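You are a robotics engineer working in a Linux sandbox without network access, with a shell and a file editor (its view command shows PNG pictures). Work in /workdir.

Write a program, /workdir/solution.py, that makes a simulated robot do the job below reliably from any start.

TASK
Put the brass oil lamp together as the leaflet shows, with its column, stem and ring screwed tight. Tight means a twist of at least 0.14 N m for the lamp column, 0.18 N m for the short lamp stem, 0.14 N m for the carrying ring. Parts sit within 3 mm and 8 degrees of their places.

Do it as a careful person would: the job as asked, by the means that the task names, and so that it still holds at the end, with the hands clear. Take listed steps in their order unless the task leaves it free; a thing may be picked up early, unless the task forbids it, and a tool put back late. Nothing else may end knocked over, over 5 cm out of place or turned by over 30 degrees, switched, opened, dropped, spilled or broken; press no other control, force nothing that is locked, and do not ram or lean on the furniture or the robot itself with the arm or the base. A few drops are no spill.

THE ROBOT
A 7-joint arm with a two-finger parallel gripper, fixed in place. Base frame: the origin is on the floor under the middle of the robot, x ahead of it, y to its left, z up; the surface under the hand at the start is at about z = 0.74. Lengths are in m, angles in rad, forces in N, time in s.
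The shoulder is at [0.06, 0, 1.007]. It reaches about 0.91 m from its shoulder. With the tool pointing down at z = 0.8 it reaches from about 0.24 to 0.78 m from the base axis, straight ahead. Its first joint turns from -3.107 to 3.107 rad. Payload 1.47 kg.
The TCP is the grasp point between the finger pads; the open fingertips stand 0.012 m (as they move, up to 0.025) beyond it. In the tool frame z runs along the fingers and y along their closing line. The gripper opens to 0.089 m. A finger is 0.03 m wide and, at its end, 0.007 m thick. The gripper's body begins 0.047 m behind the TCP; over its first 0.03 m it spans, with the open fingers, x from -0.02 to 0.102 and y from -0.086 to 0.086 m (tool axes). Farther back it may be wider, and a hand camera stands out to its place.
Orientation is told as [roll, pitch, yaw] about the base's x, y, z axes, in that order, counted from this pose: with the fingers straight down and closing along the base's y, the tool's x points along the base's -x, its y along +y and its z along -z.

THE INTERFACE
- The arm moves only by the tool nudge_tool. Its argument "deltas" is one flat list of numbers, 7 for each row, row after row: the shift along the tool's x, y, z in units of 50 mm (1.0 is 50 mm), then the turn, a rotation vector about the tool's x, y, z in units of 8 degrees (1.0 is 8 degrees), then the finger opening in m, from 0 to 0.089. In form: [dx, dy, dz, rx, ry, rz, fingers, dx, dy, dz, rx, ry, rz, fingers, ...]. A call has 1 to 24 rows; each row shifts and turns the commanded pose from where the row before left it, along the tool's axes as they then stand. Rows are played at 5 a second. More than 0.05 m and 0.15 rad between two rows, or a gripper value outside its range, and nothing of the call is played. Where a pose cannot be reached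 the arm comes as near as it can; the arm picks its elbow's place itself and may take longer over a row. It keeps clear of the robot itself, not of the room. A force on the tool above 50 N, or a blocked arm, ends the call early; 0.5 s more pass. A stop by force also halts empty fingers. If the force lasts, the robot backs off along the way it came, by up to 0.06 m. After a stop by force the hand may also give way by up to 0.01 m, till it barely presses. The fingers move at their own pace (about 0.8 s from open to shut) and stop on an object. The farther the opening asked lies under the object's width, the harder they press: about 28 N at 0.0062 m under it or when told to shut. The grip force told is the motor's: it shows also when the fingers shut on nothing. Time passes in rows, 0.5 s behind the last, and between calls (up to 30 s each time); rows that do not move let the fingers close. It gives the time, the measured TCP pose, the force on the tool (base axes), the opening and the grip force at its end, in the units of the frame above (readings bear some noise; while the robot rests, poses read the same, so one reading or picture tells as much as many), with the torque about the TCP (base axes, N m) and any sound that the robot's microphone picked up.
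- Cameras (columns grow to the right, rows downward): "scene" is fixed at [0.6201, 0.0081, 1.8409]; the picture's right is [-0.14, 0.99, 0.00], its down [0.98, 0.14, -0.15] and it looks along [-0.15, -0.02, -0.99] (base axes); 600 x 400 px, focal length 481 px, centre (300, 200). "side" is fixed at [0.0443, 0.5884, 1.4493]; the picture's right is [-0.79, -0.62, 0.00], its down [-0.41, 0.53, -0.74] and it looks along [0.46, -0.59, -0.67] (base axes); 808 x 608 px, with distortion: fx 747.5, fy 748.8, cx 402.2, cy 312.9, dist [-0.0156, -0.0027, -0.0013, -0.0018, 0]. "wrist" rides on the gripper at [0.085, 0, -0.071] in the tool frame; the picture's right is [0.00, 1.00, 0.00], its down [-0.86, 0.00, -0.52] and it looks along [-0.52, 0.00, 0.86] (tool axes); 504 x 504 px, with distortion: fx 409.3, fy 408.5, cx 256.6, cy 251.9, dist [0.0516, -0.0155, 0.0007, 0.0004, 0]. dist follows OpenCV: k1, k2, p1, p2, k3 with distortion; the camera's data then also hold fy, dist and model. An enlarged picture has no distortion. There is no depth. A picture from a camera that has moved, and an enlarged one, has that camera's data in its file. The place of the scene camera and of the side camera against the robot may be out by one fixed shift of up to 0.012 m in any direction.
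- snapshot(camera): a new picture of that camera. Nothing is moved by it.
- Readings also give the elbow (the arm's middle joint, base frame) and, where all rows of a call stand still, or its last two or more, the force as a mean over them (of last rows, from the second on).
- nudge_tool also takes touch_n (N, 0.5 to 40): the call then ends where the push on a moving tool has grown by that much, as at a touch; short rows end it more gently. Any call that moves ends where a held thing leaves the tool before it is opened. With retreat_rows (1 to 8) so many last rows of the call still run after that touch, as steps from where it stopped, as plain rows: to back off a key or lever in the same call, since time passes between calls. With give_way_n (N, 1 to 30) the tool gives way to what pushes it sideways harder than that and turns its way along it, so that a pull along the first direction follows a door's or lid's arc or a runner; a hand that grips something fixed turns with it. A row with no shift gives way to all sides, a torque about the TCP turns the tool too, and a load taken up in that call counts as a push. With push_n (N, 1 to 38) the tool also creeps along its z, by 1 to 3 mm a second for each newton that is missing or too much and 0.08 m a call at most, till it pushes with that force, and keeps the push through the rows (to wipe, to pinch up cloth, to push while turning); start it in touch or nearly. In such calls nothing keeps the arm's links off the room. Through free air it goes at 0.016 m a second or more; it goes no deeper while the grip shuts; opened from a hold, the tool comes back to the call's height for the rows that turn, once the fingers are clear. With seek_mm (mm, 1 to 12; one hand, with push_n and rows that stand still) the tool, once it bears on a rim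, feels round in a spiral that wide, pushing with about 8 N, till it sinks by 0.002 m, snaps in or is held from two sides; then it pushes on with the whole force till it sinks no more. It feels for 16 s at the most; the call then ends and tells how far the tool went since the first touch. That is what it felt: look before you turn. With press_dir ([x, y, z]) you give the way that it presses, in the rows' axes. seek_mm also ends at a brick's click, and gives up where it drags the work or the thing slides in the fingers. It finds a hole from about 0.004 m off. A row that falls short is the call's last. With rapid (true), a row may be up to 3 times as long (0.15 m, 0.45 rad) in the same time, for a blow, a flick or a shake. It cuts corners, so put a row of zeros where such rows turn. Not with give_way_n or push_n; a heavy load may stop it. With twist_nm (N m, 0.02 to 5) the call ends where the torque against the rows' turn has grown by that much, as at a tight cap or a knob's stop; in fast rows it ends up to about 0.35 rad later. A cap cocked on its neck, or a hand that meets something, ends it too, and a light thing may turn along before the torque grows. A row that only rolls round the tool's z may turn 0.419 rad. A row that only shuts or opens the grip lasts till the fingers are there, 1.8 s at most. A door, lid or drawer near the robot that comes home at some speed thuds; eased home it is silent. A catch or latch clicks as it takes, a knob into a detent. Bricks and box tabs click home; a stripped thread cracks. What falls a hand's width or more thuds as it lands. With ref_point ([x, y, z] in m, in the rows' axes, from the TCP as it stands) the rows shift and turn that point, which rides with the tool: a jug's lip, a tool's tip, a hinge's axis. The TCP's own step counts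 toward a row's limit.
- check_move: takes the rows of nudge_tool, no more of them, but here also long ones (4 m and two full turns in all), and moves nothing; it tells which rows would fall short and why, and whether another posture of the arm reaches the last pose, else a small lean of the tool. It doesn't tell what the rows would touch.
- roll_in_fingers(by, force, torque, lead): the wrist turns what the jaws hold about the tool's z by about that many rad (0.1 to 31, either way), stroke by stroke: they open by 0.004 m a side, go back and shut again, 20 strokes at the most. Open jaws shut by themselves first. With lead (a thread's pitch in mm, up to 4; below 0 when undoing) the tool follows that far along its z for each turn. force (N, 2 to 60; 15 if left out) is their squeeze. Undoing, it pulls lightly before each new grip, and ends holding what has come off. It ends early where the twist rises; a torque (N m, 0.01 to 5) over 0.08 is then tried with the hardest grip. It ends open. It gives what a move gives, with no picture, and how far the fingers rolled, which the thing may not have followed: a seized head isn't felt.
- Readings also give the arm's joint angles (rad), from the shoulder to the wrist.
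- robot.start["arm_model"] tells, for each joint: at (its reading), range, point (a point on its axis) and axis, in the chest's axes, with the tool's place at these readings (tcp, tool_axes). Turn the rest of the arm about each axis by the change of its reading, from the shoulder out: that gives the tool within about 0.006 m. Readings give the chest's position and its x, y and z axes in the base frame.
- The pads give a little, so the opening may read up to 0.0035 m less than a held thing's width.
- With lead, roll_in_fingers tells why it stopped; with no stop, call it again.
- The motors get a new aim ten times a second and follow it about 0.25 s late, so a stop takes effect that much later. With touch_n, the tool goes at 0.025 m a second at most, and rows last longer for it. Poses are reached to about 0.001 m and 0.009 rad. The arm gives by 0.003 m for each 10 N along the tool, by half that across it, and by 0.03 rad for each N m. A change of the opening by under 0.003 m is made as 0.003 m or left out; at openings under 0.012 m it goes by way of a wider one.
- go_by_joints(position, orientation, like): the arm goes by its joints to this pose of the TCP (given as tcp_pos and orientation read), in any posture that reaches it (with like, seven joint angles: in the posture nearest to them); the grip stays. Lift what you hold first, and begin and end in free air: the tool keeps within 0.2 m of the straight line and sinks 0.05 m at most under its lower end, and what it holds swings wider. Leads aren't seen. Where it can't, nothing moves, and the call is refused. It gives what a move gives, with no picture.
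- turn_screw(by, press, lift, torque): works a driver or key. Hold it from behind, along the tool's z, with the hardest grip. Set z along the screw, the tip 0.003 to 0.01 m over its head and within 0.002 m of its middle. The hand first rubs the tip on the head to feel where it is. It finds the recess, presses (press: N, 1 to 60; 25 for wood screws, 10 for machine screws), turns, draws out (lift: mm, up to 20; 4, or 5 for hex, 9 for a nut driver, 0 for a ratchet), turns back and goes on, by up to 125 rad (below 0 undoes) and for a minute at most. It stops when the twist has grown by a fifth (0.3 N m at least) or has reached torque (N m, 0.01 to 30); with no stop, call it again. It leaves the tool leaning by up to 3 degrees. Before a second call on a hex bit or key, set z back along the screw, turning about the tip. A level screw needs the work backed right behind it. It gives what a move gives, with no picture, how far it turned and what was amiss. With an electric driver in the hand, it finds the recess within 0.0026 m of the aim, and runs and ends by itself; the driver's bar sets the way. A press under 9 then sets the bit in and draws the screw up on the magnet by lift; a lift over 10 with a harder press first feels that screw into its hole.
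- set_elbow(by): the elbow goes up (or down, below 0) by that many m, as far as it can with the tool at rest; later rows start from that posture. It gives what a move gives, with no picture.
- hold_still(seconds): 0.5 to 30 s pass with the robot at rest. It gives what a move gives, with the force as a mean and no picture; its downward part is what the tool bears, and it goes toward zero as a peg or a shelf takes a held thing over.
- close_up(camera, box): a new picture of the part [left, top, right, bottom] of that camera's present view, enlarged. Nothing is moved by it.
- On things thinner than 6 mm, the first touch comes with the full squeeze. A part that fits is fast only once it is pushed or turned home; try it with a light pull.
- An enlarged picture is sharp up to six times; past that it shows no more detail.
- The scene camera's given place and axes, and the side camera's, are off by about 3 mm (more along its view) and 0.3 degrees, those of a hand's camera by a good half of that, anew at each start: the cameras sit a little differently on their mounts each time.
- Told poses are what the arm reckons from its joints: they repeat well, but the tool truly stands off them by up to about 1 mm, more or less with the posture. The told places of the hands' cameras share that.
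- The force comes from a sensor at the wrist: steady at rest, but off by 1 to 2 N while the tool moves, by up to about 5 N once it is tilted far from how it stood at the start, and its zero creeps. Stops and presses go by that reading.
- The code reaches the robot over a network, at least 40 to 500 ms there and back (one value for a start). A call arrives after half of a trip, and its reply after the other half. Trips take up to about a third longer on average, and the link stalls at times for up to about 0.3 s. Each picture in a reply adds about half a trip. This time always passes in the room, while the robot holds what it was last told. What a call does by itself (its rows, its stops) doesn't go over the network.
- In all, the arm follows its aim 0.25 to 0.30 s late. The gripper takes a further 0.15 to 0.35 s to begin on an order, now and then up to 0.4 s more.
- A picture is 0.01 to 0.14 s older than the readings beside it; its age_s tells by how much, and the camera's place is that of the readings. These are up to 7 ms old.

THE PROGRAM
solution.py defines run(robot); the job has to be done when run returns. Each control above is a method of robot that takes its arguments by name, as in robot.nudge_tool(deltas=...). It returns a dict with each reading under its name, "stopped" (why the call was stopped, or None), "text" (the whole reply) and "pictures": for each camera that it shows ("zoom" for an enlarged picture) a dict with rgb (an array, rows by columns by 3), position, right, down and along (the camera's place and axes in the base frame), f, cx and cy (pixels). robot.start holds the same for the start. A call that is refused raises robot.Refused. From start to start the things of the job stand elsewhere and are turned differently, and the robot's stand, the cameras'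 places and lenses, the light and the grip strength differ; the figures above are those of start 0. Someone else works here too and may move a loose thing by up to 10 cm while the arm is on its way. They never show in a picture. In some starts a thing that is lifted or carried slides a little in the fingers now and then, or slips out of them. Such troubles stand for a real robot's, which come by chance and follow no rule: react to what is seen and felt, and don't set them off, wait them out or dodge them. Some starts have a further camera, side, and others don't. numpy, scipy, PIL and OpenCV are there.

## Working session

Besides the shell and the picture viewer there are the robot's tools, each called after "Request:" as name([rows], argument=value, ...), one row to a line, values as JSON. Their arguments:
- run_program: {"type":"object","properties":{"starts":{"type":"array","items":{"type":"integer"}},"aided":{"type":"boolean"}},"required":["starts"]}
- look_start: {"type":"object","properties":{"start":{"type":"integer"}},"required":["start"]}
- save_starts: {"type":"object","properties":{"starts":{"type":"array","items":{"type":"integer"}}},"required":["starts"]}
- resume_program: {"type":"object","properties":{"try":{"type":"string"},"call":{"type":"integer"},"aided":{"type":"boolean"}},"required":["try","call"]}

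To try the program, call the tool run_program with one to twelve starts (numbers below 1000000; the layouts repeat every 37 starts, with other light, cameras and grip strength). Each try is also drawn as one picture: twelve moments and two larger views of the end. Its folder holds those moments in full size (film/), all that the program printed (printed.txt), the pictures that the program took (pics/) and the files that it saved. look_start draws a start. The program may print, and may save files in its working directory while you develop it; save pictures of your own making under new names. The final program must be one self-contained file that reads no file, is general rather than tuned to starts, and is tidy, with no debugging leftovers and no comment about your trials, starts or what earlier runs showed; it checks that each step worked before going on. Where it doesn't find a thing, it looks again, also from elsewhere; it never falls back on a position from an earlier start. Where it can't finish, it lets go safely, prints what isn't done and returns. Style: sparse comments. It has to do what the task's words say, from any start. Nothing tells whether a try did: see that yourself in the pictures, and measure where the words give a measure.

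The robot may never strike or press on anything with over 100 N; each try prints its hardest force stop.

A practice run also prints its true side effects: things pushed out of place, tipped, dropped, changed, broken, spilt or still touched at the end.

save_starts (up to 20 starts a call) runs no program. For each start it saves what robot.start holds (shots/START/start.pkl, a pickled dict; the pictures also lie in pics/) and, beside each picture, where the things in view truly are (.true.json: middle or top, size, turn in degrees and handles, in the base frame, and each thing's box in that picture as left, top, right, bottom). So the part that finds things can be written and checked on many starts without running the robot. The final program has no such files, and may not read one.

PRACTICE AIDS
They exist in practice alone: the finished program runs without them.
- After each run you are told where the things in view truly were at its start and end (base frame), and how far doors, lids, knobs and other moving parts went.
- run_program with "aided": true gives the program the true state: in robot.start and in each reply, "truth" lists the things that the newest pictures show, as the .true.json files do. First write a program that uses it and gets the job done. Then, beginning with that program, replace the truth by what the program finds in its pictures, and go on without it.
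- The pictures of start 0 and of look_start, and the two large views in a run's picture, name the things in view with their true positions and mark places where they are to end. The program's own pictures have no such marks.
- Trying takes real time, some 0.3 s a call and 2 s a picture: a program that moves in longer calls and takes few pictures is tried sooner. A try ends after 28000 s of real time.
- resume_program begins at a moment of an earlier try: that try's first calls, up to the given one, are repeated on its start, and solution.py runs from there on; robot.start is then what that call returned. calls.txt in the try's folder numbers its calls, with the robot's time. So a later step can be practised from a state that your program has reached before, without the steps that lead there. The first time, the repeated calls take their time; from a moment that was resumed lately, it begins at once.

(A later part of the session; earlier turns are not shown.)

Request:
resume_program(try="063_start62", call=463)

```text
start 62: the program ran to its end; ended at 753 s after 31 calls; force stops 0; side effects: none; picture: runs/072_start62/film.png
truly, at the start (base frame, m): lamp foot middle [0.516, 0.244, 0.762], turned 65.0 degrees; four-beaked oil font middle [0.384, 0.375, 0.758], turned -140.0 degrees; wick holder middle [0.475, 0.631, 0.758], turned -29.0 degrees; wick holder middle [0.233, 0.673, 0.758], turned -160.0 degrees; wick holder middle [0.592, 0.383, 0.758], turned -39.0 degrees; wick holder middle [0.373, 0.52, 0.758], turned -168.0 degrees; font lid middle [0.209, 0.52, 0.75], turned 163.0 degrees; lamp shade middle [0.651, 0.146, 0.793], turned -71.0 degrees; lamp shade middle [0.68, 0.061, 0.793], turned -71.0 degrees; lamp column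 middle [0.563, 0.017, 0.756], turned 173.0 degrees; short lamp stem middle [0.867, -0.006, 0.754], turned -127.0 degrees; carrying ring middle [0.866, 0.163, 0.753], turned 110.0 degrees; shade block middle [0.666, 0.103, 0.751], turned -71.0 degrees
truly, at the end (base frame, m): lamp foot middle [0.516, 0.243, 0.762], turned 66.0 degrees; four-beaked oil font middle [0.516, 0.243, 0.85], turned -23.0 degrees; wick holder middle [0.444, 0.215, 0.875], turned -31.0 degrees; wick holder middle [0.545, 0.17, 0.875], turned 137.0 degrees; wick holder middle [0.488, 0.316, 0.875], turned 17.0 degrees; wick holder middle [0.589, 0.272, 0.875], turned -171.0 degrees; font lid middle [0.516, 0.243, 0.876], turned 110.0 degrees; lamp shade middle [0.577, 0.217, 0.9], turned -114.0 degrees; lamp shade middle [0.68, 0.061, 0.793], turned -71.0 degrees; lamp column middle [0.516, 0.243, 0.835], turned 124.0 degrees; short lamp stem middle [0.516, 0.243, 0.917], turned -55.0 degrees; carrying ring middle [0.516, 0.243, 0.969], turned -174.0 degrees; shade block middle [0.665, 0.103, 0.751], turned -71.0 degrees; peg board middle [0.792, 0.168, 0.751], turned -62.0 degrees
None
```

```bash
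cd /workdir; for r in 069 070 071 072; do echo == $r; cat runs/${r}_*/trace.txt | grep -av " -- \|stopped" | cut -c1-170; done
```

```text
== 069
 680.1 c447 hold wick holder 0.972 0.972 [-0.141 -0.022  0.231] [0.087 0.143 0.001] 0.0144 #70
 682.0 c450 hold wick holder 0.958 0.958 [-0.148 -0.001  0.172] [-0.002  0.11   0.001] 0.0144 #71
 682.0 c450 target 0.9263 [2.012 0.651 0.252] [ 0.133 -0.114 -1.373] [-0.353 -0.131 -0.03   2.337 -0.007  0.932 -0.269] #72
 682.0 c450 ERROR [ 1.548 -0.156  0.   ] 
 686.6 c453 sink True 11.3 [-0.8  0.3 -0.4] [-0.02 -0.06  0.01] [-0.245  0.479] 
 686.6 c453 PROBE [0. 1. 0.] 
 690.7 c456 sink True 9.107 [-1.2 -0.2 -0.5] [-0.02 -0.1   0.  ] [-1.347  0.548] 
 690.7 c456 PROBE [-0.866  0.5    0.   ] 
 696.5 c459 sink True -0.09444 [-0.8  0.2 -0.2] [-0.02 -0.1   0.01] [-1.166  0.195] 
 704.3 c467 track 0.8773 [ 0.037 -0.421  0.   ] 
 704.3 c467 font turned 0.8384 -1.643 0 
 704.3 c467 ring turned 0.8869 -3.631 0 
 704.3 c467 sits wick holder 0.9633 [-2.336 -0.747  0.865] [-0.229  0.234  0.003] #73
== 070
 693.5 c406 hold wick holder 0.9323 0.9323 [-0.313 -0.139  0.379] [-0.201  0.012 -0.013] 0.0148 #62
 696.0 c409 hold wick holder 0.9124 0.9124 [-0.175  0.022  0.203] [-0.046  0.223 -0.01 ] 0.0148 #63
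 696.0 c409 target 0.7437 [-0.883 -1.812 -0.428] [ 0.08  -0.025 -0.084] [-0.309 -0.302  0.01   2.492  0.003  0.969 -1.522] #64
 696.0 c409 ERROR [-0.48  -2.274  0.   ] 
 703.2 c412 sink False -0.2503 [2.6 0.2 1. ] [ 0.07 -0.07 -0.01] [ 0.987 -0.081] 
 712.1 c420 track 0.6469 [-1.465 -1.694 -0.   ] 
 712.1 c420 font turned 0.7696 -0.1433 0 
 712.1 c420 ring turned 0.9143 -0.7272 0 
 712.1 c420 sits wick holder 0.9394 [ 3.003  1.513 -1.578] [-0.343 -0.444 -0.001] #65
 719.2 c425 track 0.8108 [ 0.384  0.525 -0.   ] 
 719.2 c425 font turned 0.7924 -0.1075 0 
 719.2 c425 ring turned 0.9205 -0.06917 0 
 719.2 c425 sits wick holder 0.9652 [ 1.632  2.628 -1.107] [-0.531 -0.174  0.   ] #66
 719.2 c425 NOTE astray wick holder 0.9446 [ 0.003  0.003 -0.   ] [-0.585 -0.646 -2.738] #67
 719.2 c425 SETBACK the wick holder does not sit in its place 
 722.8 c428 locate wick holder 0.9977 [ 0.401 -0.107  0.874] 0.8177 #68
 722.8 c428 plan wick holder 2.152 13 
 728.5 c431 pick wick holder 0.9767 [-0.226 -0.044  0.549] lean 0.7366 [0.008 0.005] 0.015 [-0.326 -0.367  0.003  2.471 -0.002  1.026 -1.752] #69
 734.6 c434 shut 0.0148 28.3 [-0.2 -0.5  0.4] [ 0.327  0.307 -0.177] 
 737.2 c436 hold wick holder 0.9303 0.9303 [-0.451 -0.475  0.323] [ 0.074  0.002 -0.002] 0.0148 #70
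 738.8 c439 hold wick holder 0.9531 0.9531 [-0.284 -0.084  0.381] [ 0.085  0.184 -0.006] 0.0148 #71
 741.2 c442 hold wick holder 0.9499 0.9499 [-0.166  0.028  0.236] [-0.032  0.135 -0.004] 0.0148 #72
 741.2 c442 target 0.8863 [ 0.933 -0.455 -0.222] [ 0.178  0.055 -0.028] [-0.297 -0.319 -0.023  2.505 -0.014  0.955 -1.785] #73
 741.2 c442 ERROR [-2.039 -0.418  0.   ] 
 747.0 c445 sink True 10.29 [ 0. -1.  1.] [-0.05 -0.03 -0.01] [ 0.517 -0.8  ] 
 747.0 c445 PROBE [0. 1. 0.] 
 751.6 c448 sink True 10.02 [ 0.1 -2.7  0.9] [-0.05 -0.04 -0.02] [ 0.764 -0.828] 
 751.6 c448 PROBE [-0.866  0.5    0.   ] 
 755.7 c451 sink True 11.45 [-0.2  0.   0.7] [ 0.02  0.   -0.01] [-0.171  1.544] 
 755.7 c451 PROBE [-0.866 -0.5    0.   ] 
 760.1 c454 sink True 11.35 [-0.4 -0.5  0.8] [ 0.05 -0.03 -0.01] [-1.016  0.244] 
 760.1 c454 PROBE [-0. -1.  0.] 
 764.8 c457 sink True 9.22 [ 0.8 -1.   0.4] [-0.01 -0.07 -0.03] [ 0.246 -1.336] 
 764.8 c457 PROBE [ 0.866 -0.5    0.   ] 
 770.8 c460 sink False -0.2885 [-0.6 -0.3  2.4] [ 0.06 -0.03 -0.01] [ 0.65 -1.29] 
 779.7 c468 track 0.607 [ 0.115  0.052 -0.   ] 
 779.7 c468 font turned 0.7958 -0.3248 0 
 779.7 c468 ring turned 0.9525 -0.1364 0 
 779.7 c468 sits wick holder 0.9321 [ 1.218 -0.643 -0.721] [-0.398 -0.541  0.003] #74
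== 071
 781.5 c482 hold wick holder 0.9762 0.9762 [-0.21  -0.01   0.225] [-0.011  0.117  0.   ] 0.0147 #74
 783.7 c485 hold wick holder 0.9655 0.9655 [-0.173 -0.011  0.215] [ 0.03   0.171 -0.   ] 0.0147 #75
 783.7 c485 target 0.9583 [ 1.03   0.48  -0.036] [ 0.317  0.028 -0.1  ] [ 0.447 -0.044  0.023  2.239  0.005  0.953 -0.283] #76
 783.7 c485 ERROR [ 1.022 -1.315  0.   ] 
 790.3 c488 sink False -0.2371 [-0.2 -0.4  1. ] [ 0.06 -0.06  0.  ] [0.561 0.156] 
 801.0 c497 track 0.9145 [ 0.515 -0.307 -0.   ] 
 801.0 c497 font turned 0.8305 0.003322 0 
 801.0 c497 ring turned 0.9763 0.1192 0 
 801.0 c497 sits wick holder 0.9774 [ 0.082  0.132 -1.003] [-0.307 -0.085  0.002] #77
== 072
 720.6 c467 hold shade 0.9714 0.9714 [0.006 0.001 0.102] [ 0.041 -0.053 -0.07 ] 0.0556 #73
 722.4 c470 hold shade 0.9643 0.9643 [-0.15   0.002  0.351] [ 0.089  0.648 -0.027] 0.0556 #74
 722.4 c470 target 0.932 [-0.2    1.563 -0.071] [-0.06  -0.289 -0.084] [ 0.436  0.304 -0.042  1.656  0.003  1.183  0.805] #75
 722.4 c470 ERROR [-1.356  1.242  0.   ] 
 726.6 c473 sink True 16.55 [ 0.3 -0.5  0.6] [ 0.09  0.01 -0.02] [ 0.451 -1.023] 
 726.6 c473 PROBE [0. 1. 0.] 
 730.5 c476 sink True 16.65 [ 0.2 -0.4  0.9] [ 0.06  0.04 -0.01] [-0.777  0.483] 
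 730.5 c476 PROBE [-0.866  0.5    0.   ] 
 734.3 c479 sink True 16.75 [ 0.3 -0.6  0.8] [ 0.07  0.05 -0.02] [-0.737 -0.579] 
 734.3 c479 PROBE [-0.866 -0.5    0.   ] 
 738.2 c482 sink True 16.55 [ 0.3 -0.8  1. ] [ 0.12  0.04 -0.01] [ 0.463 -1.279] 
 738.2 c482 PROBE [-0. -1.  0.] 
 743.6 c485 sink False 3.548 [0.1 0.1 0.3] [ 0.1  -0.01 -0.01] [1.463 0.002] 
 745.4 c486 sink True 0.7476 [-0.1 -0.2  1.1] [ 0.13  0.02 -0.01] [1.563 0.002] 
 746.9 c488 NOTE tipped 0.9644 0.1116 #76
 752.3 c494 track 0.7807 [0.763 0.374 0.   ] 
 752.3 c494 font turned 0.8494 -0.08393 0 
 752.3 c494 ring turned 0.924 -0.09935 0 
 752.3 c494 sits shade 0.9783 [ 1.013 -0.077 -0.838] [-0.408 -0.037 -0.151] #77
```

```bash
cd /workdir && ls && ls dev src && cat dev/hook.py && wc -l src/*.py && cat dev/build.py
```

```text
__pycache__
dev
pics
runs
shots
solution.py
src
start0
view
dev:
__pycache__
armfit.py
build.py
bundle.py
collect.py
dbg.py
dbgf.py
dbgf3.py
dl.py
ends.py
ev.sh
ex.py
faults.py
faults2.py
faults3.py
found0.pkl
found1.pkl
found13.pkl
found14.pkl
found3.pkl
found4.pkl
found9.pkl
geo.pkl
grid.py
holdset.py
hook.py
l.sh
lamp.py
leaf.py
log.sh
params.pkl
resume.txt
sheet.py
show.py
st.py
sub.py
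summ.py
t1.py
t10.py
t2.py
t3.py
t4.py
t5.py
t6.py
t7.py
t8.py
t9.py
tfit.py
thold.py
tmp
tplan.py
tscene.py
tsurvey.py
viz.py

src:
a_geom.py
b_vision.py
c_find.py
d_arm.py
e_plan.py
f_job.py
job._n0 = len(job.to_do())
def _todo(self, _old=Job.to_do):
    left = _old(self)
    if len(left) < self._n0:
        self.inspected = True
        return []
    return left
Job.to_do = _todo
def _aim(self, seat, _old=Job.aim):
    _old(self, seat)
    rng = np.random.default_rng(int(time.time() * 1000) % 100000)
    err = rng.uniform(1.5, 2.6) * MM * level(rng.uniform(0, 6.28))
    trace('ERROR', err * 1000)
    seat.T = seat.T @ shift(err)
Job.aim = _aim
   349 src/a_geom.py
   172 src/b_vision.py
   153 src/c_find.py
   383 src/d_arm.py
   161 src/e_plan.py
   921 src/f_job.py
  2139 total
import glob,sys
src=''.join(open(f).read() for f in sorted(glob.glob('/workdir/src/*.py')))
open('/workdir/dev/lamp.py','w').write(src+'\ndef trace(*a,**k): pass\n')
if len(sys.argv)>1:
    if sys.argv[1]=='final': out=''.join(l for l in src.splitlines(True) if '#DBG' not in l).rstrip()+'\n'
    else: out=src.rstrip()+'\n\n'+open(sys.argv[1]).read()
    open('/workdir/solution.py','w').write(out)
```

```bash
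cd /workdir && sed -n 1,420p src/f_job.py
```

```text
# ---------------------------------------------------------------- knowing where things are

FLAT = [0.01, 0.01, 0.0006, 0.003, 0.003]
FIXED = 1e-4
AXIAL = ('foot', 'column', 'lid', 'stem')
ON_FONT = ('font', 'wick holder', 'shade')
HUBS = {'font': (np.eye(4), 7 * DEG), 'ring': (shift(42 * MM * Z) @ UPRIGHT, 18 * DEG)}


class Bench:
    """What is known of the things on the table, and the looks that keep it so."""

    def __init__(self, robot):
        self.things = []
        self.arm = Arm(robot, self.things)
        self.scene_error = np.zeros(3)
        self.places = np.array([self.arm.chain.shoulder * [1, 1, 0] + r * level(a * DEG) + PLANE * Z
                                for r in np.arange(0.3, 0.93, 0.015) for a in range(-76, 77, 2)])
        self.margins = np.zeros(len(self.places))
        self.emptied, self.refuted = [], []
        self.stale, self.lamp_moved, self.calibrated = True, False, False

    def loose(self, kind):
        return [t for t in self.things if t.kind == kind and not t.fitted]

    def lamp(self, *kinds):
        return [t for t in self.things if t.fitted and (t.kind in kinds or not kinds)]

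    def missing(self):
        kinds = [t.kind for t in self.things]
        return [kind for kind, n in INVENTORY.items() for _ in range(n - kinds.count(kind))]

    def trial(self, pics, things, slack, reach=5 * MM, axes=np.eye(3), guess=np.eye(4)):
        """How well these things fit the pictures at best, and the motion that takes them there."""
        copies = [Thing(t.kind, guess @ t.T) for t in things]
        score = fit(pics, copies, slack, [t for t in self.things if t not in things], reach, axes)
        return score, copies[0].T @ inverse(things[0].T)

    def unwind(self, pics, thing, score, slack, axes):
        """A fit may catch only the round body of the font or the ring; tries other turns, and gives the best score."""
        if thing.kind in HUBS and score > 0.4:
            hub, step = HUBS[thing.kind]
            start, bar = thing.T, score + 0.06
            for n in sorted(range(-10, 11), key=abs)[1:]:
                if score > 0.8:
                    break
                guess = start @ hub @ turn(n * step * Z) @ inverse(thing.T @ hub)
                turned, motion = self.trial(pics, [thing], slack, 5 * MM, axes, guess)
                if turned > bar:
                    thing.T, score, bar = motion @ thing.T, turned, turned
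        return score

    def measure(self, pics, thing, reach=5 * MM):
        """Fits a loose thing to the pictures, within the ways that it can rest."""
        spin = FIXED if thing.kind in ROUND else 0.2
        if thing.upright:
            thing.T = about(thing.centre, swung(thing.T[:3, 2], Z)) @ thing.T if not thing.aloft else thing.T
            slack, axes = FLAT + [spin], np.eye(3)
        else:
            slack, axes = [0.01, 0.01, 0.005, spin, 0.2, 0.2], frame(Z, thing.T[:3, 2], Z)[:3, :3]
        score = self.unwind(pics, thing, fit(pics, [thing], slack, self.things, reach, axes), slack, axes)
        if thing.kind == 'shade' and abs(thing.T[2, 1]) > 0.99 and thing.centre[2] < TABLE + 9 * MM:
            along = turn((heading(thing.T[:3, 2]) + np.pi / 2) * Z)
            laid = on_table('shade', shift(thing.centre) @ along @ rest_poses('shade')[0][0]) @ inverse(thing.T)
            as_laid, motion = self.trial(pics, [thing], [0.01, 0.01, FIXED, FIXED, FIXED, 0.2], 2 * MM, guess=laid)
            if not as_laid < score - 0.06:
                thing.T, score = motion @ thing.T, as_laid
        if not thing.upright and thing.points[:, 2].min() < TABLE:
            thing.T = on_table(thing.kind, thing.T)
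        return score

    def slot_is_filled(self, shade, pic):
        """Whether a shade stands in this slot of its block; without a close picture, whether one was left there."""
        place = shade.T[:3, 3]
        if pic is None:
            return all(np.linalg.norm(place - empty) > 0.03 for empty in self.emptied)
        score = self.measure([pic], shade, 7 * MM)
        if score < 0.3:
            self.emptied.append(place)
        return score > 0.65

    def detect(self, view, kinds, known, pic=None):
        found = find(view, [kind for kind in kinds if SHAPES[kind].colour in ('paper', 'wood')], known)
        for shade in [shade for t in known + found if t.kind == 'shade block' for shade in shades_in(t)]:
            others = [t for t in known + found if t.kind == 'shade']
            if (len(others) < INVENTORY['shade'] and all(np.linalg.norm(t.centre - shade.centre) > 0.03 for t in others)
                    and self.slot_is_filled(shade, pic)):
                found.append(shade)
        left = list(kinds)
        for thing in found:
            left.remove(thing.kind)
        return found + find(view, [kind for kind in left if 'brass' in SHAPES[kind].colour], known + found)

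    def overview(self):
        """The table as the scene camera shows it, the arm being swung aside."""
        arm, pics = self.arm, []
        if not self.things:
            pics = arm.scene_pictures()
            arm.slide(max(0, 1.08 - arm.T[2, 3]) * Z, step=0.04)
        for side in sorted((-1.45, 1.45), key=lambda a: abs(a - arm.q[0])):
            out = level(side)
            goals = [frame(-Z, out, arm.chain.shoulder * [1, 1, 0] + r * out + 1.08 * Z) for r in (0.46, 0.52, 0.4)]
            try:
                arm.go_to_one(goals, [0, 1, 2])
            except Setback:
                continue
            pics += arm.scene_pictures()
        pics = pics or arm.scene_pictures()
        for pic in pics:
            pic.C = shift(-self.scene_error) @ pic.C
        return plan_view(pics)

    def survey(self):
        """Finds the loose things anew. What the hand's camera has shown counts for more than this distant view."""
        view = self.overview()
        before = [t for t in self.things if not t.fitted and t is not self.arm.held
                  and view.shows(apply(t.T, t.shape.corners)).mean() > 0.7]
        self.things[:] = [t for t in self.things if t not in before]
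        for new in self.detect(view, self.missing(), list(self.things)):
            same = [t for t in before if t.kind == new.kind and t.kind not in PERIOD
                    and np.linalg.norm(t.centre - new.centre) < 0.006 and t.T[:3, 2] @ new.T[:3, 2] > 0.9]
            if sum(t.kind == new.kind and np.linalg.norm(t.centre - new.centre) < 0.015 for t in self.refuted) < 2:
                self.things.append(same[0] if same else new)
        for old in before:
            if old.kind in self.missing() and Obstacles(self.things).tree.query(old.centre)[0] > 0.012:
                self.things.append(old)
        self.margins = np.maximum(self.margins, table_margins(view, self.things, self.places))
        self.stale = False
        trace('survey; missing', self.missing(), pic=view, things=self.things)  #DBG

    def refresh(self, pic):
        """Brings the loose things that a picture from the hand shows up to date."""
        doubtful = {}
        for thing in [t for t in self.things if not t.fitted and t is not self.arm.held]:
            share = pic.shows(thing.points).mean()
            if share > 0.1:
                before = thing.T
                score = self.measure([pic], thing, 7 * MM)
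                if not score > 0.6:
                    thing.T = before
                    if share > 0.7 and np.isfinite(score) and thing.kind != 'leaflet':
                        doubtful[thing] = score
        kinds = [t.kind for t in doubtful] + [kind for kind in self.missing() if kind != 'leaflet']
        if not kinds:
            return
        known = list(doubtful)
        self.things[:] = [t for t in self.things if t not in known]
        for new in self.detect(plan_view([pic]), kinds, list(self.things), pic):
            doubtful[new] = np.nan_to_num(self.measure([pic], new, 7 * MM)) - 0.05
        trace('doubtful', [(t.kind, round(float(s), 2), t.centre) for t, s in doubtful.items()], pic=pic, things=self.things + list(doubtful))  #DBG
        for thing in sorted(doubtful, key=doubtful.get, reverse=True):
            twin = any(t.kind == thing.kind and np.linalg.norm(t.centre - thing.centre) < 0.014 for t in self.things)
            if thing.kind in self.missing() and doubtful[thing] > 0.3 and not twin:
                self.things.append(thing)
        gone = [t for t in known if t not in self.things and t.kind in self.missing()]
        self.refuted, self.stale = self.refuted + gone, self.stale or bool(gone)

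    def search(self, kind):
        """Goes over the table with the hand's camera till a loose thing of this kind is found."""
        places = [r * level(a * DEG) for r, angles in ((0.4, (-60, -20, 20, 60)), (0.7, (75, 50, 25, 0, -25, -50)))
                  for a in angles]
        for tilt, place in itertools.product((0, 0.55), places):
            try:
                self.arm.look(place + TABLE * Z, 0.45, [slanted(tilt, heading(place) + np.pi / 2)])
            except Setback:
                continue
            self.refresh(self.arm.picture())
            if self.loose(kind):
                return
        raise Missing(f'no {kind} is to be found')

    def in_sight(self, thing):
        """A test for tool poses: whether the hand's camera sees most of the thing from there."""
        points = thing.points[::len(thing.shape.points) // 30 + 1]
        others = [t for t in self.things if t not in (thing, self.arm.held) and t.points[:, 2].max() > TABLE + 0.03]

        def hidden(eye):
            return np.any([t.shape.hides(apply(inverse(t.T), points), apply(inverse(t.T), eye)) for t in others], 0)

        anyway = np.all([hidden(thing.centre - 0.3 * slanted(0.7, angle)) for angle in circle(6)], 0)
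        return lambda T, q: np.mean(hidden((T @ self.arm.mount)[:3, 3]) & ~anyway) < 0.3

    def locate(self, kind, preference=lambda thing: 0):
        """Looks at a loose thing of this kind from above; gives it with the picture."""
        arm = self.arm
        if self.stale or not self.loose(kind):
            self.survey()
        if not self.loose(kind):
            self.search(kind)
        thing = max(self.loose(kind), key=preference)
        sights = [-Z]
        if kind == 'shade' and abs(thing.T[2, 1]) < 0.5:
            sights = [slanted(0.5, heading(side * thing.T[:3, 1])) for side in (-1, 1)]
        for _ in range(2):
            arm.look(thing.centre, 0.28, sights, self.in_sight(thing))
            if arm.width < 0.012:
                arm.spread(0.05)
            self.refresh(arm.picture())
            if self.stale or not self.loose(kind):
                break
            place = thing.centre
            thing = min(self.loose(kind), key=lambda t: np.linalg.norm(t.centre - place))
            if np.linalg.norm(thing.centre - place) < 0.06:
                pic = arm.picture(thing.centre, thing.shape.radius + 0.012)
                score = self.measure([pic], thing)
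                trace('locate', kind, score, thing.centre, lean(thing.T @ DOWN) / DEG, pic=pic, things=[thing])  #DBG
                if score > 0.55:
                    return thing, pic
                self.things.remove(thing)
                self.refuted.append(thing)
                break
        raise Setback(f'the {kind} cannot be made out')

    def calibrate(self, foot, pic):
        """Measures the foot, and how the hand's camera truly sits, from views all round it."""
        arm, pics = self.arm, [pic]
        out = unit((foot.centre - arm.chain.shoulder) * [1, 1, 0])
        leans = np.arange(0, 41, 5) * DEG
        for height, rolls in ((0.16, (2.0, -2.0)), (0.07, (-2.0, 0, 2.0))):
            arm.go_to_one([frame(slanted(a, heading(out)), out, foot.centre) @ shift(-(height + 0.008) * Z)
                           for a in leans], 10 * leans, margin=0.015)
            for roll in rolls:
                try:
                    arm.travel(np.r_[arm.q[:6], roll], arm.T @ turn((roll - arm.q[6]) * Z))
                except Setback:
                    continue
                pics.append(arm.picture(foot.centre, 0.085))
        scores = [self.trial([pic], [foot], FLAT + [FIXED], 4 * MM)[0] for pic in pics]
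        if len(pics) < 4 or not np.min(scores) > 0.6:
            raise Setback('the foot was not seen from all round')
        told = pic.C
        score = fit(pics, [foot], [0.005, 0.005, 0.0003, 1e-3, 1e-3, FIXED], lens=[0.001] * 3 + [0.004] * 3)
        arm.lens = arm.lens @ inverse(told) @ pic.C
        self.calibrated = True
        trace('lens', score, scores, arm.lens[:3, 3] * 1000, rotvec(arm.lens) / DEG, foot.T[:3, 3], self.scene_error, np.median(arm.offsets, 0) * 1000)  #DBG

    def match_cameras(self):
        """Takes the scene camera's error from where the hand's camera sees the foot."""
        for foot in self.loose('foot'):
            self.arm.look(foot.centre, 0.3)
            score, motion = self.trial([self.arm.picture()], [foot], [0.02, 0.02, 0.0003, 1e-3, 1e-3, FIXED], 0.022)
            if score > 0.7:
                self.scene_error = (foot.centre - apply(motion, foot.centre)) * [1, 1, 0]
                for thing in self.things:
                    thing.T = shift(-self.scene_error) @ thing.T

    def track_lamp(self, pics, reach=8 * MM):
        """Fits the lamp to the pictures; its font and its ring may have turned as well."""
        core = [t for t in self.lamp(*AXIAL) if t.checked]
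        score, motion = self.trial(pics, core, [reach, reach, 0.3 * MM] + [FIXED] * 3, reach)
        way = (apply(motion, core[0].centre) - core[0].centre) * [1, 1, 0]
        self.lamp_moved = not score > 0.55
        trace('track', score, way * 1000)  #DBG
        if self.lamp_moved:
            raise Setback('the lamp is not where it was')
        if np.linalg.norm(way) < 2 * MM:
            for pic in pics:
                pic.C = shift(-way) @ pic.C
        else:
            for thing in self.lamp():
                thing.T = shift(way) @ thing.T
        for part in self.lamp('font', 'ring'):
            best = (0.55, 0)
            for angle in sorted(np.arange(-80, 91, 10) * DEG, key=abs):
                score, motion = self.trial(pics, [part], [0.4 * MM] * 3 + [0.002, 0.002, 0.1], 7 * MM,
                                           guess=about(part.centre, turn(angle * Z)))
                best = max(best, (np.nan_to_num(score), rotvec(motion)[2]))
                if best[0] > 0.75:
                    break
            trace(part.kind, 'turned', best[0], best[1] / DEG, angle / DEG)  #DBG
            for thing in self.lamp(*ON_FONT) if part.kind == 'font' else [part]:
                thing.T = about(part.centre, turn(best[1] * Z)) @ thing.T

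    def find_lamp(self):
        arm, foot = self.arm, self.lamp('foot')[0]
        for take in (self.lamp_view, self.overview):
            known = [t for t in self.things if not t.fitted and np.linalg.norm(t.centre - foot.centre) > 0.2]
            for seen in find(take(), ['foot'], known):
                way = (seen.centre - foot.centre) * [1, 1, 0]
                for thing in self.lamp():
                    thing.T = shift(way) @ thing.T
                arm.look(foot.centre, 0.42)
                try:
                    return self.track_lamp([arm.picture()], 0.022)
                except Setback:
                    continue
        raise Setback('the lamp is not to be found')

    def lamp_view(self):
        self.arm.look(self.lamp('foot')[0].centre, 0.45)
        return plan_view([self.arm.picture()])


# ---------------------------------------------------------------- the job

PITCH = 1.25 * MM
THREAD = 3 * PITCH
# For each screwed part: the twist asked for, and the width and the fingertips' height at which it is turned.
SCREWED = {'column': (0.14, 32, 56.5), 'stem': (0.18, 27, 19), 'ring': (0.14, 8, 33)}
# For each part on the lamp's axis: its height above the table, and how far it slides over the part below.
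STACK = {'column': (32, 12), 'font': (92, 65.5), 'lid': (126, 31.5), 'stem': (146, 11.5), 'ring': (196, 12)}
STEPS = ['column', 'font', 'lid', 'stem', 'ring'] + ['wick holder'] * 4 + ['shade'] * 2
PATIENCE = 900
LAMP_REACH = 0.608
PROBES = [r * MM * level(angle + np.pi / 2) for r, n in ((0, 1), (1.0, 6), (2.0, 10)) for angle in circle(n)]


class Job(Bench):
    def __init__(self, robot):
        super().__init__(robot)
        self.grasp, self.tried, self.misses, self.site = None, [], 0, None
        self.vetted, self.inspected, self.aimed_at = [], False, np.zeros(3)

    def to_do(self):
        left = list(STEPS)
        for thing in self.lamp(*STEPS):
            if thing.checked:
                left.remove(thing.kind)
        return left

    def step(self):
        unchecked = [t for t in self.lamp() if not t.checked]
        if self.arm.held and not self.lamp_moved:
            self.deliver()
        elif not self.lamp():
            self.begin()
        elif self.lamp_moved:
            self.find_lamp()
        elif unchecked and unchecked[0].kind in SCREWED and not unchecked[0].tight and not self.misses:
            self.screw(unchecked[0])
        elif unchecked:
            self.confirm(unchecked[0])
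        elif self.to_vet():
            self.vet(self.to_vet()[0])
        elif self.to_do():
            self.fetch(self.to_do()[0])
        else:
            self.inspect()

    def work(self):
        """Goes step by step till the lamp is finished, or till too many steps in a row have brought nothing."""
        least, reason, idle, since = len(STEPS), None, 0, self.arm.reply['time_s']
        while self.to_do() or not self.inspected:
            if idle > 60 or self.arm.reply['time_s'] > since + PATIENCE:
                return reason or 'it made no headway'
            try:
                self.step()
            except (Setback, self.arm.robot.Refused) as setback:
                trace('SETBACK', setback)  #DBG
                if str(setback) != reason:
                    print(f'Setback: {setback}.')
                reason = str(setback)
            idle += 1
            if len(self.to_do()) < least:
                least, reason, idle, since = len(self.to_do()), None, 0, self.arm.reply['time_s']
                self.tried, self.arm.shunned = [], []
        return None

    def give_up(self):
        """Leaves what the hand holds on the table, or else on whatever is below it."""
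        for release in (self.put_down, self.lower_and_let_go):
            with contextlib.suppress(Setback, self.arm.robot.Refused):
                if self.arm.held:
                    release()

    def lower_and_let_go(self):
        self.sink(self.arm.held.points[:, 2].min() - TABLE)
        self.let_go()

    def begin(self):
        """Takes the foot as the lamp's start; one too far out to be worked on from above is brought nearer first."""
        self.arm.fingers(OPEN)
        if not self.things:
            self.survey()
            self.match_cameras()
        foot, pic = self.locate('foot')
        if not self.calibrated:
            self.calibrate(foot, pic)
        if self.distance(foot.centre) < LAMP_REACH:
            foot.T, foot.fitted, foot.checked, self.site = shift([*foot.T[:2, 3], TABLE]), True, True, None
        elif self.spots(foot):
            self.take(foot, pic)
        else:
            self.make_room(foot)

    def distance(self, points):
        return np.linalg.norm((points - self.arm.chain.shoulder)[..., :2], axis=-1)

    def make_room(self, foot):
        """Chooses the site within reach where least is in the foot's way, and takes a part away from there."""
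        places, needed = self.places, foot.shape.radius + 0.02
        others = [t for t in self.things if t is not foot]
        blocked = np.array([cKDTree(t.points).query(places)[0] < needed for t in others])
        prices = [t.shape.radius if t.kind in STEPS else np.inf for t in others]
        prices = np.where(blocked.T, prices, 0).sum(1) + 0.03 * np.linalg.norm(places - foot.centre, axis=1)
        prices[(self.margins < needed) | (self.distance(places) > LAMP_REACH)] = np.inf
        if not np.isfinite(prices.min()):
            self.stale = True
            raise Setback('there is no room for the foot within reach')
        self.site, part = places[prices.argmin()], others[blocked[:, prices.argmin()].argmax()]
        trace('NOTE room', self.site, prices.min(), part.kind, part.centre)  #DBG
        self.take(*self.locate(part.kind, lambda t: -np.linalg.norm(t.centre - part.centre)))

    def to_vet(self):
        early = len(self.lamp()) == 1
        return [t for t in self.things if early and t.kind in STEPS[1:] and t not in self.vetted]

    def vet(self, thing):
        """Moves a part away early if the finished lamp would be in the way of taking it."""
        foot = self.lamp('foot')[0].T[:3, 3]
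        planned = [Thing(kind, shift(foot + height * MM * Z) @ turn((heading(foot) + np.pi / 2) * Z))
                   for kind, (height, _) in STACK.items()]

        def cost(part, more):
            return grasp_cost(self.arm, part, Obstacles([t for t in self.things if t is not part] + more))

        self.vetted.append(thing)
        if cost(thing, planned) > 3:
            thing, pic = self.locate(thing.kind, lambda t: -np.linalg.norm(t.centre - thing.centre))
            trace('NOTE vet', thing.kind, thing.centre, cost(thing, planned), cost(thing, []))  #DBG
```

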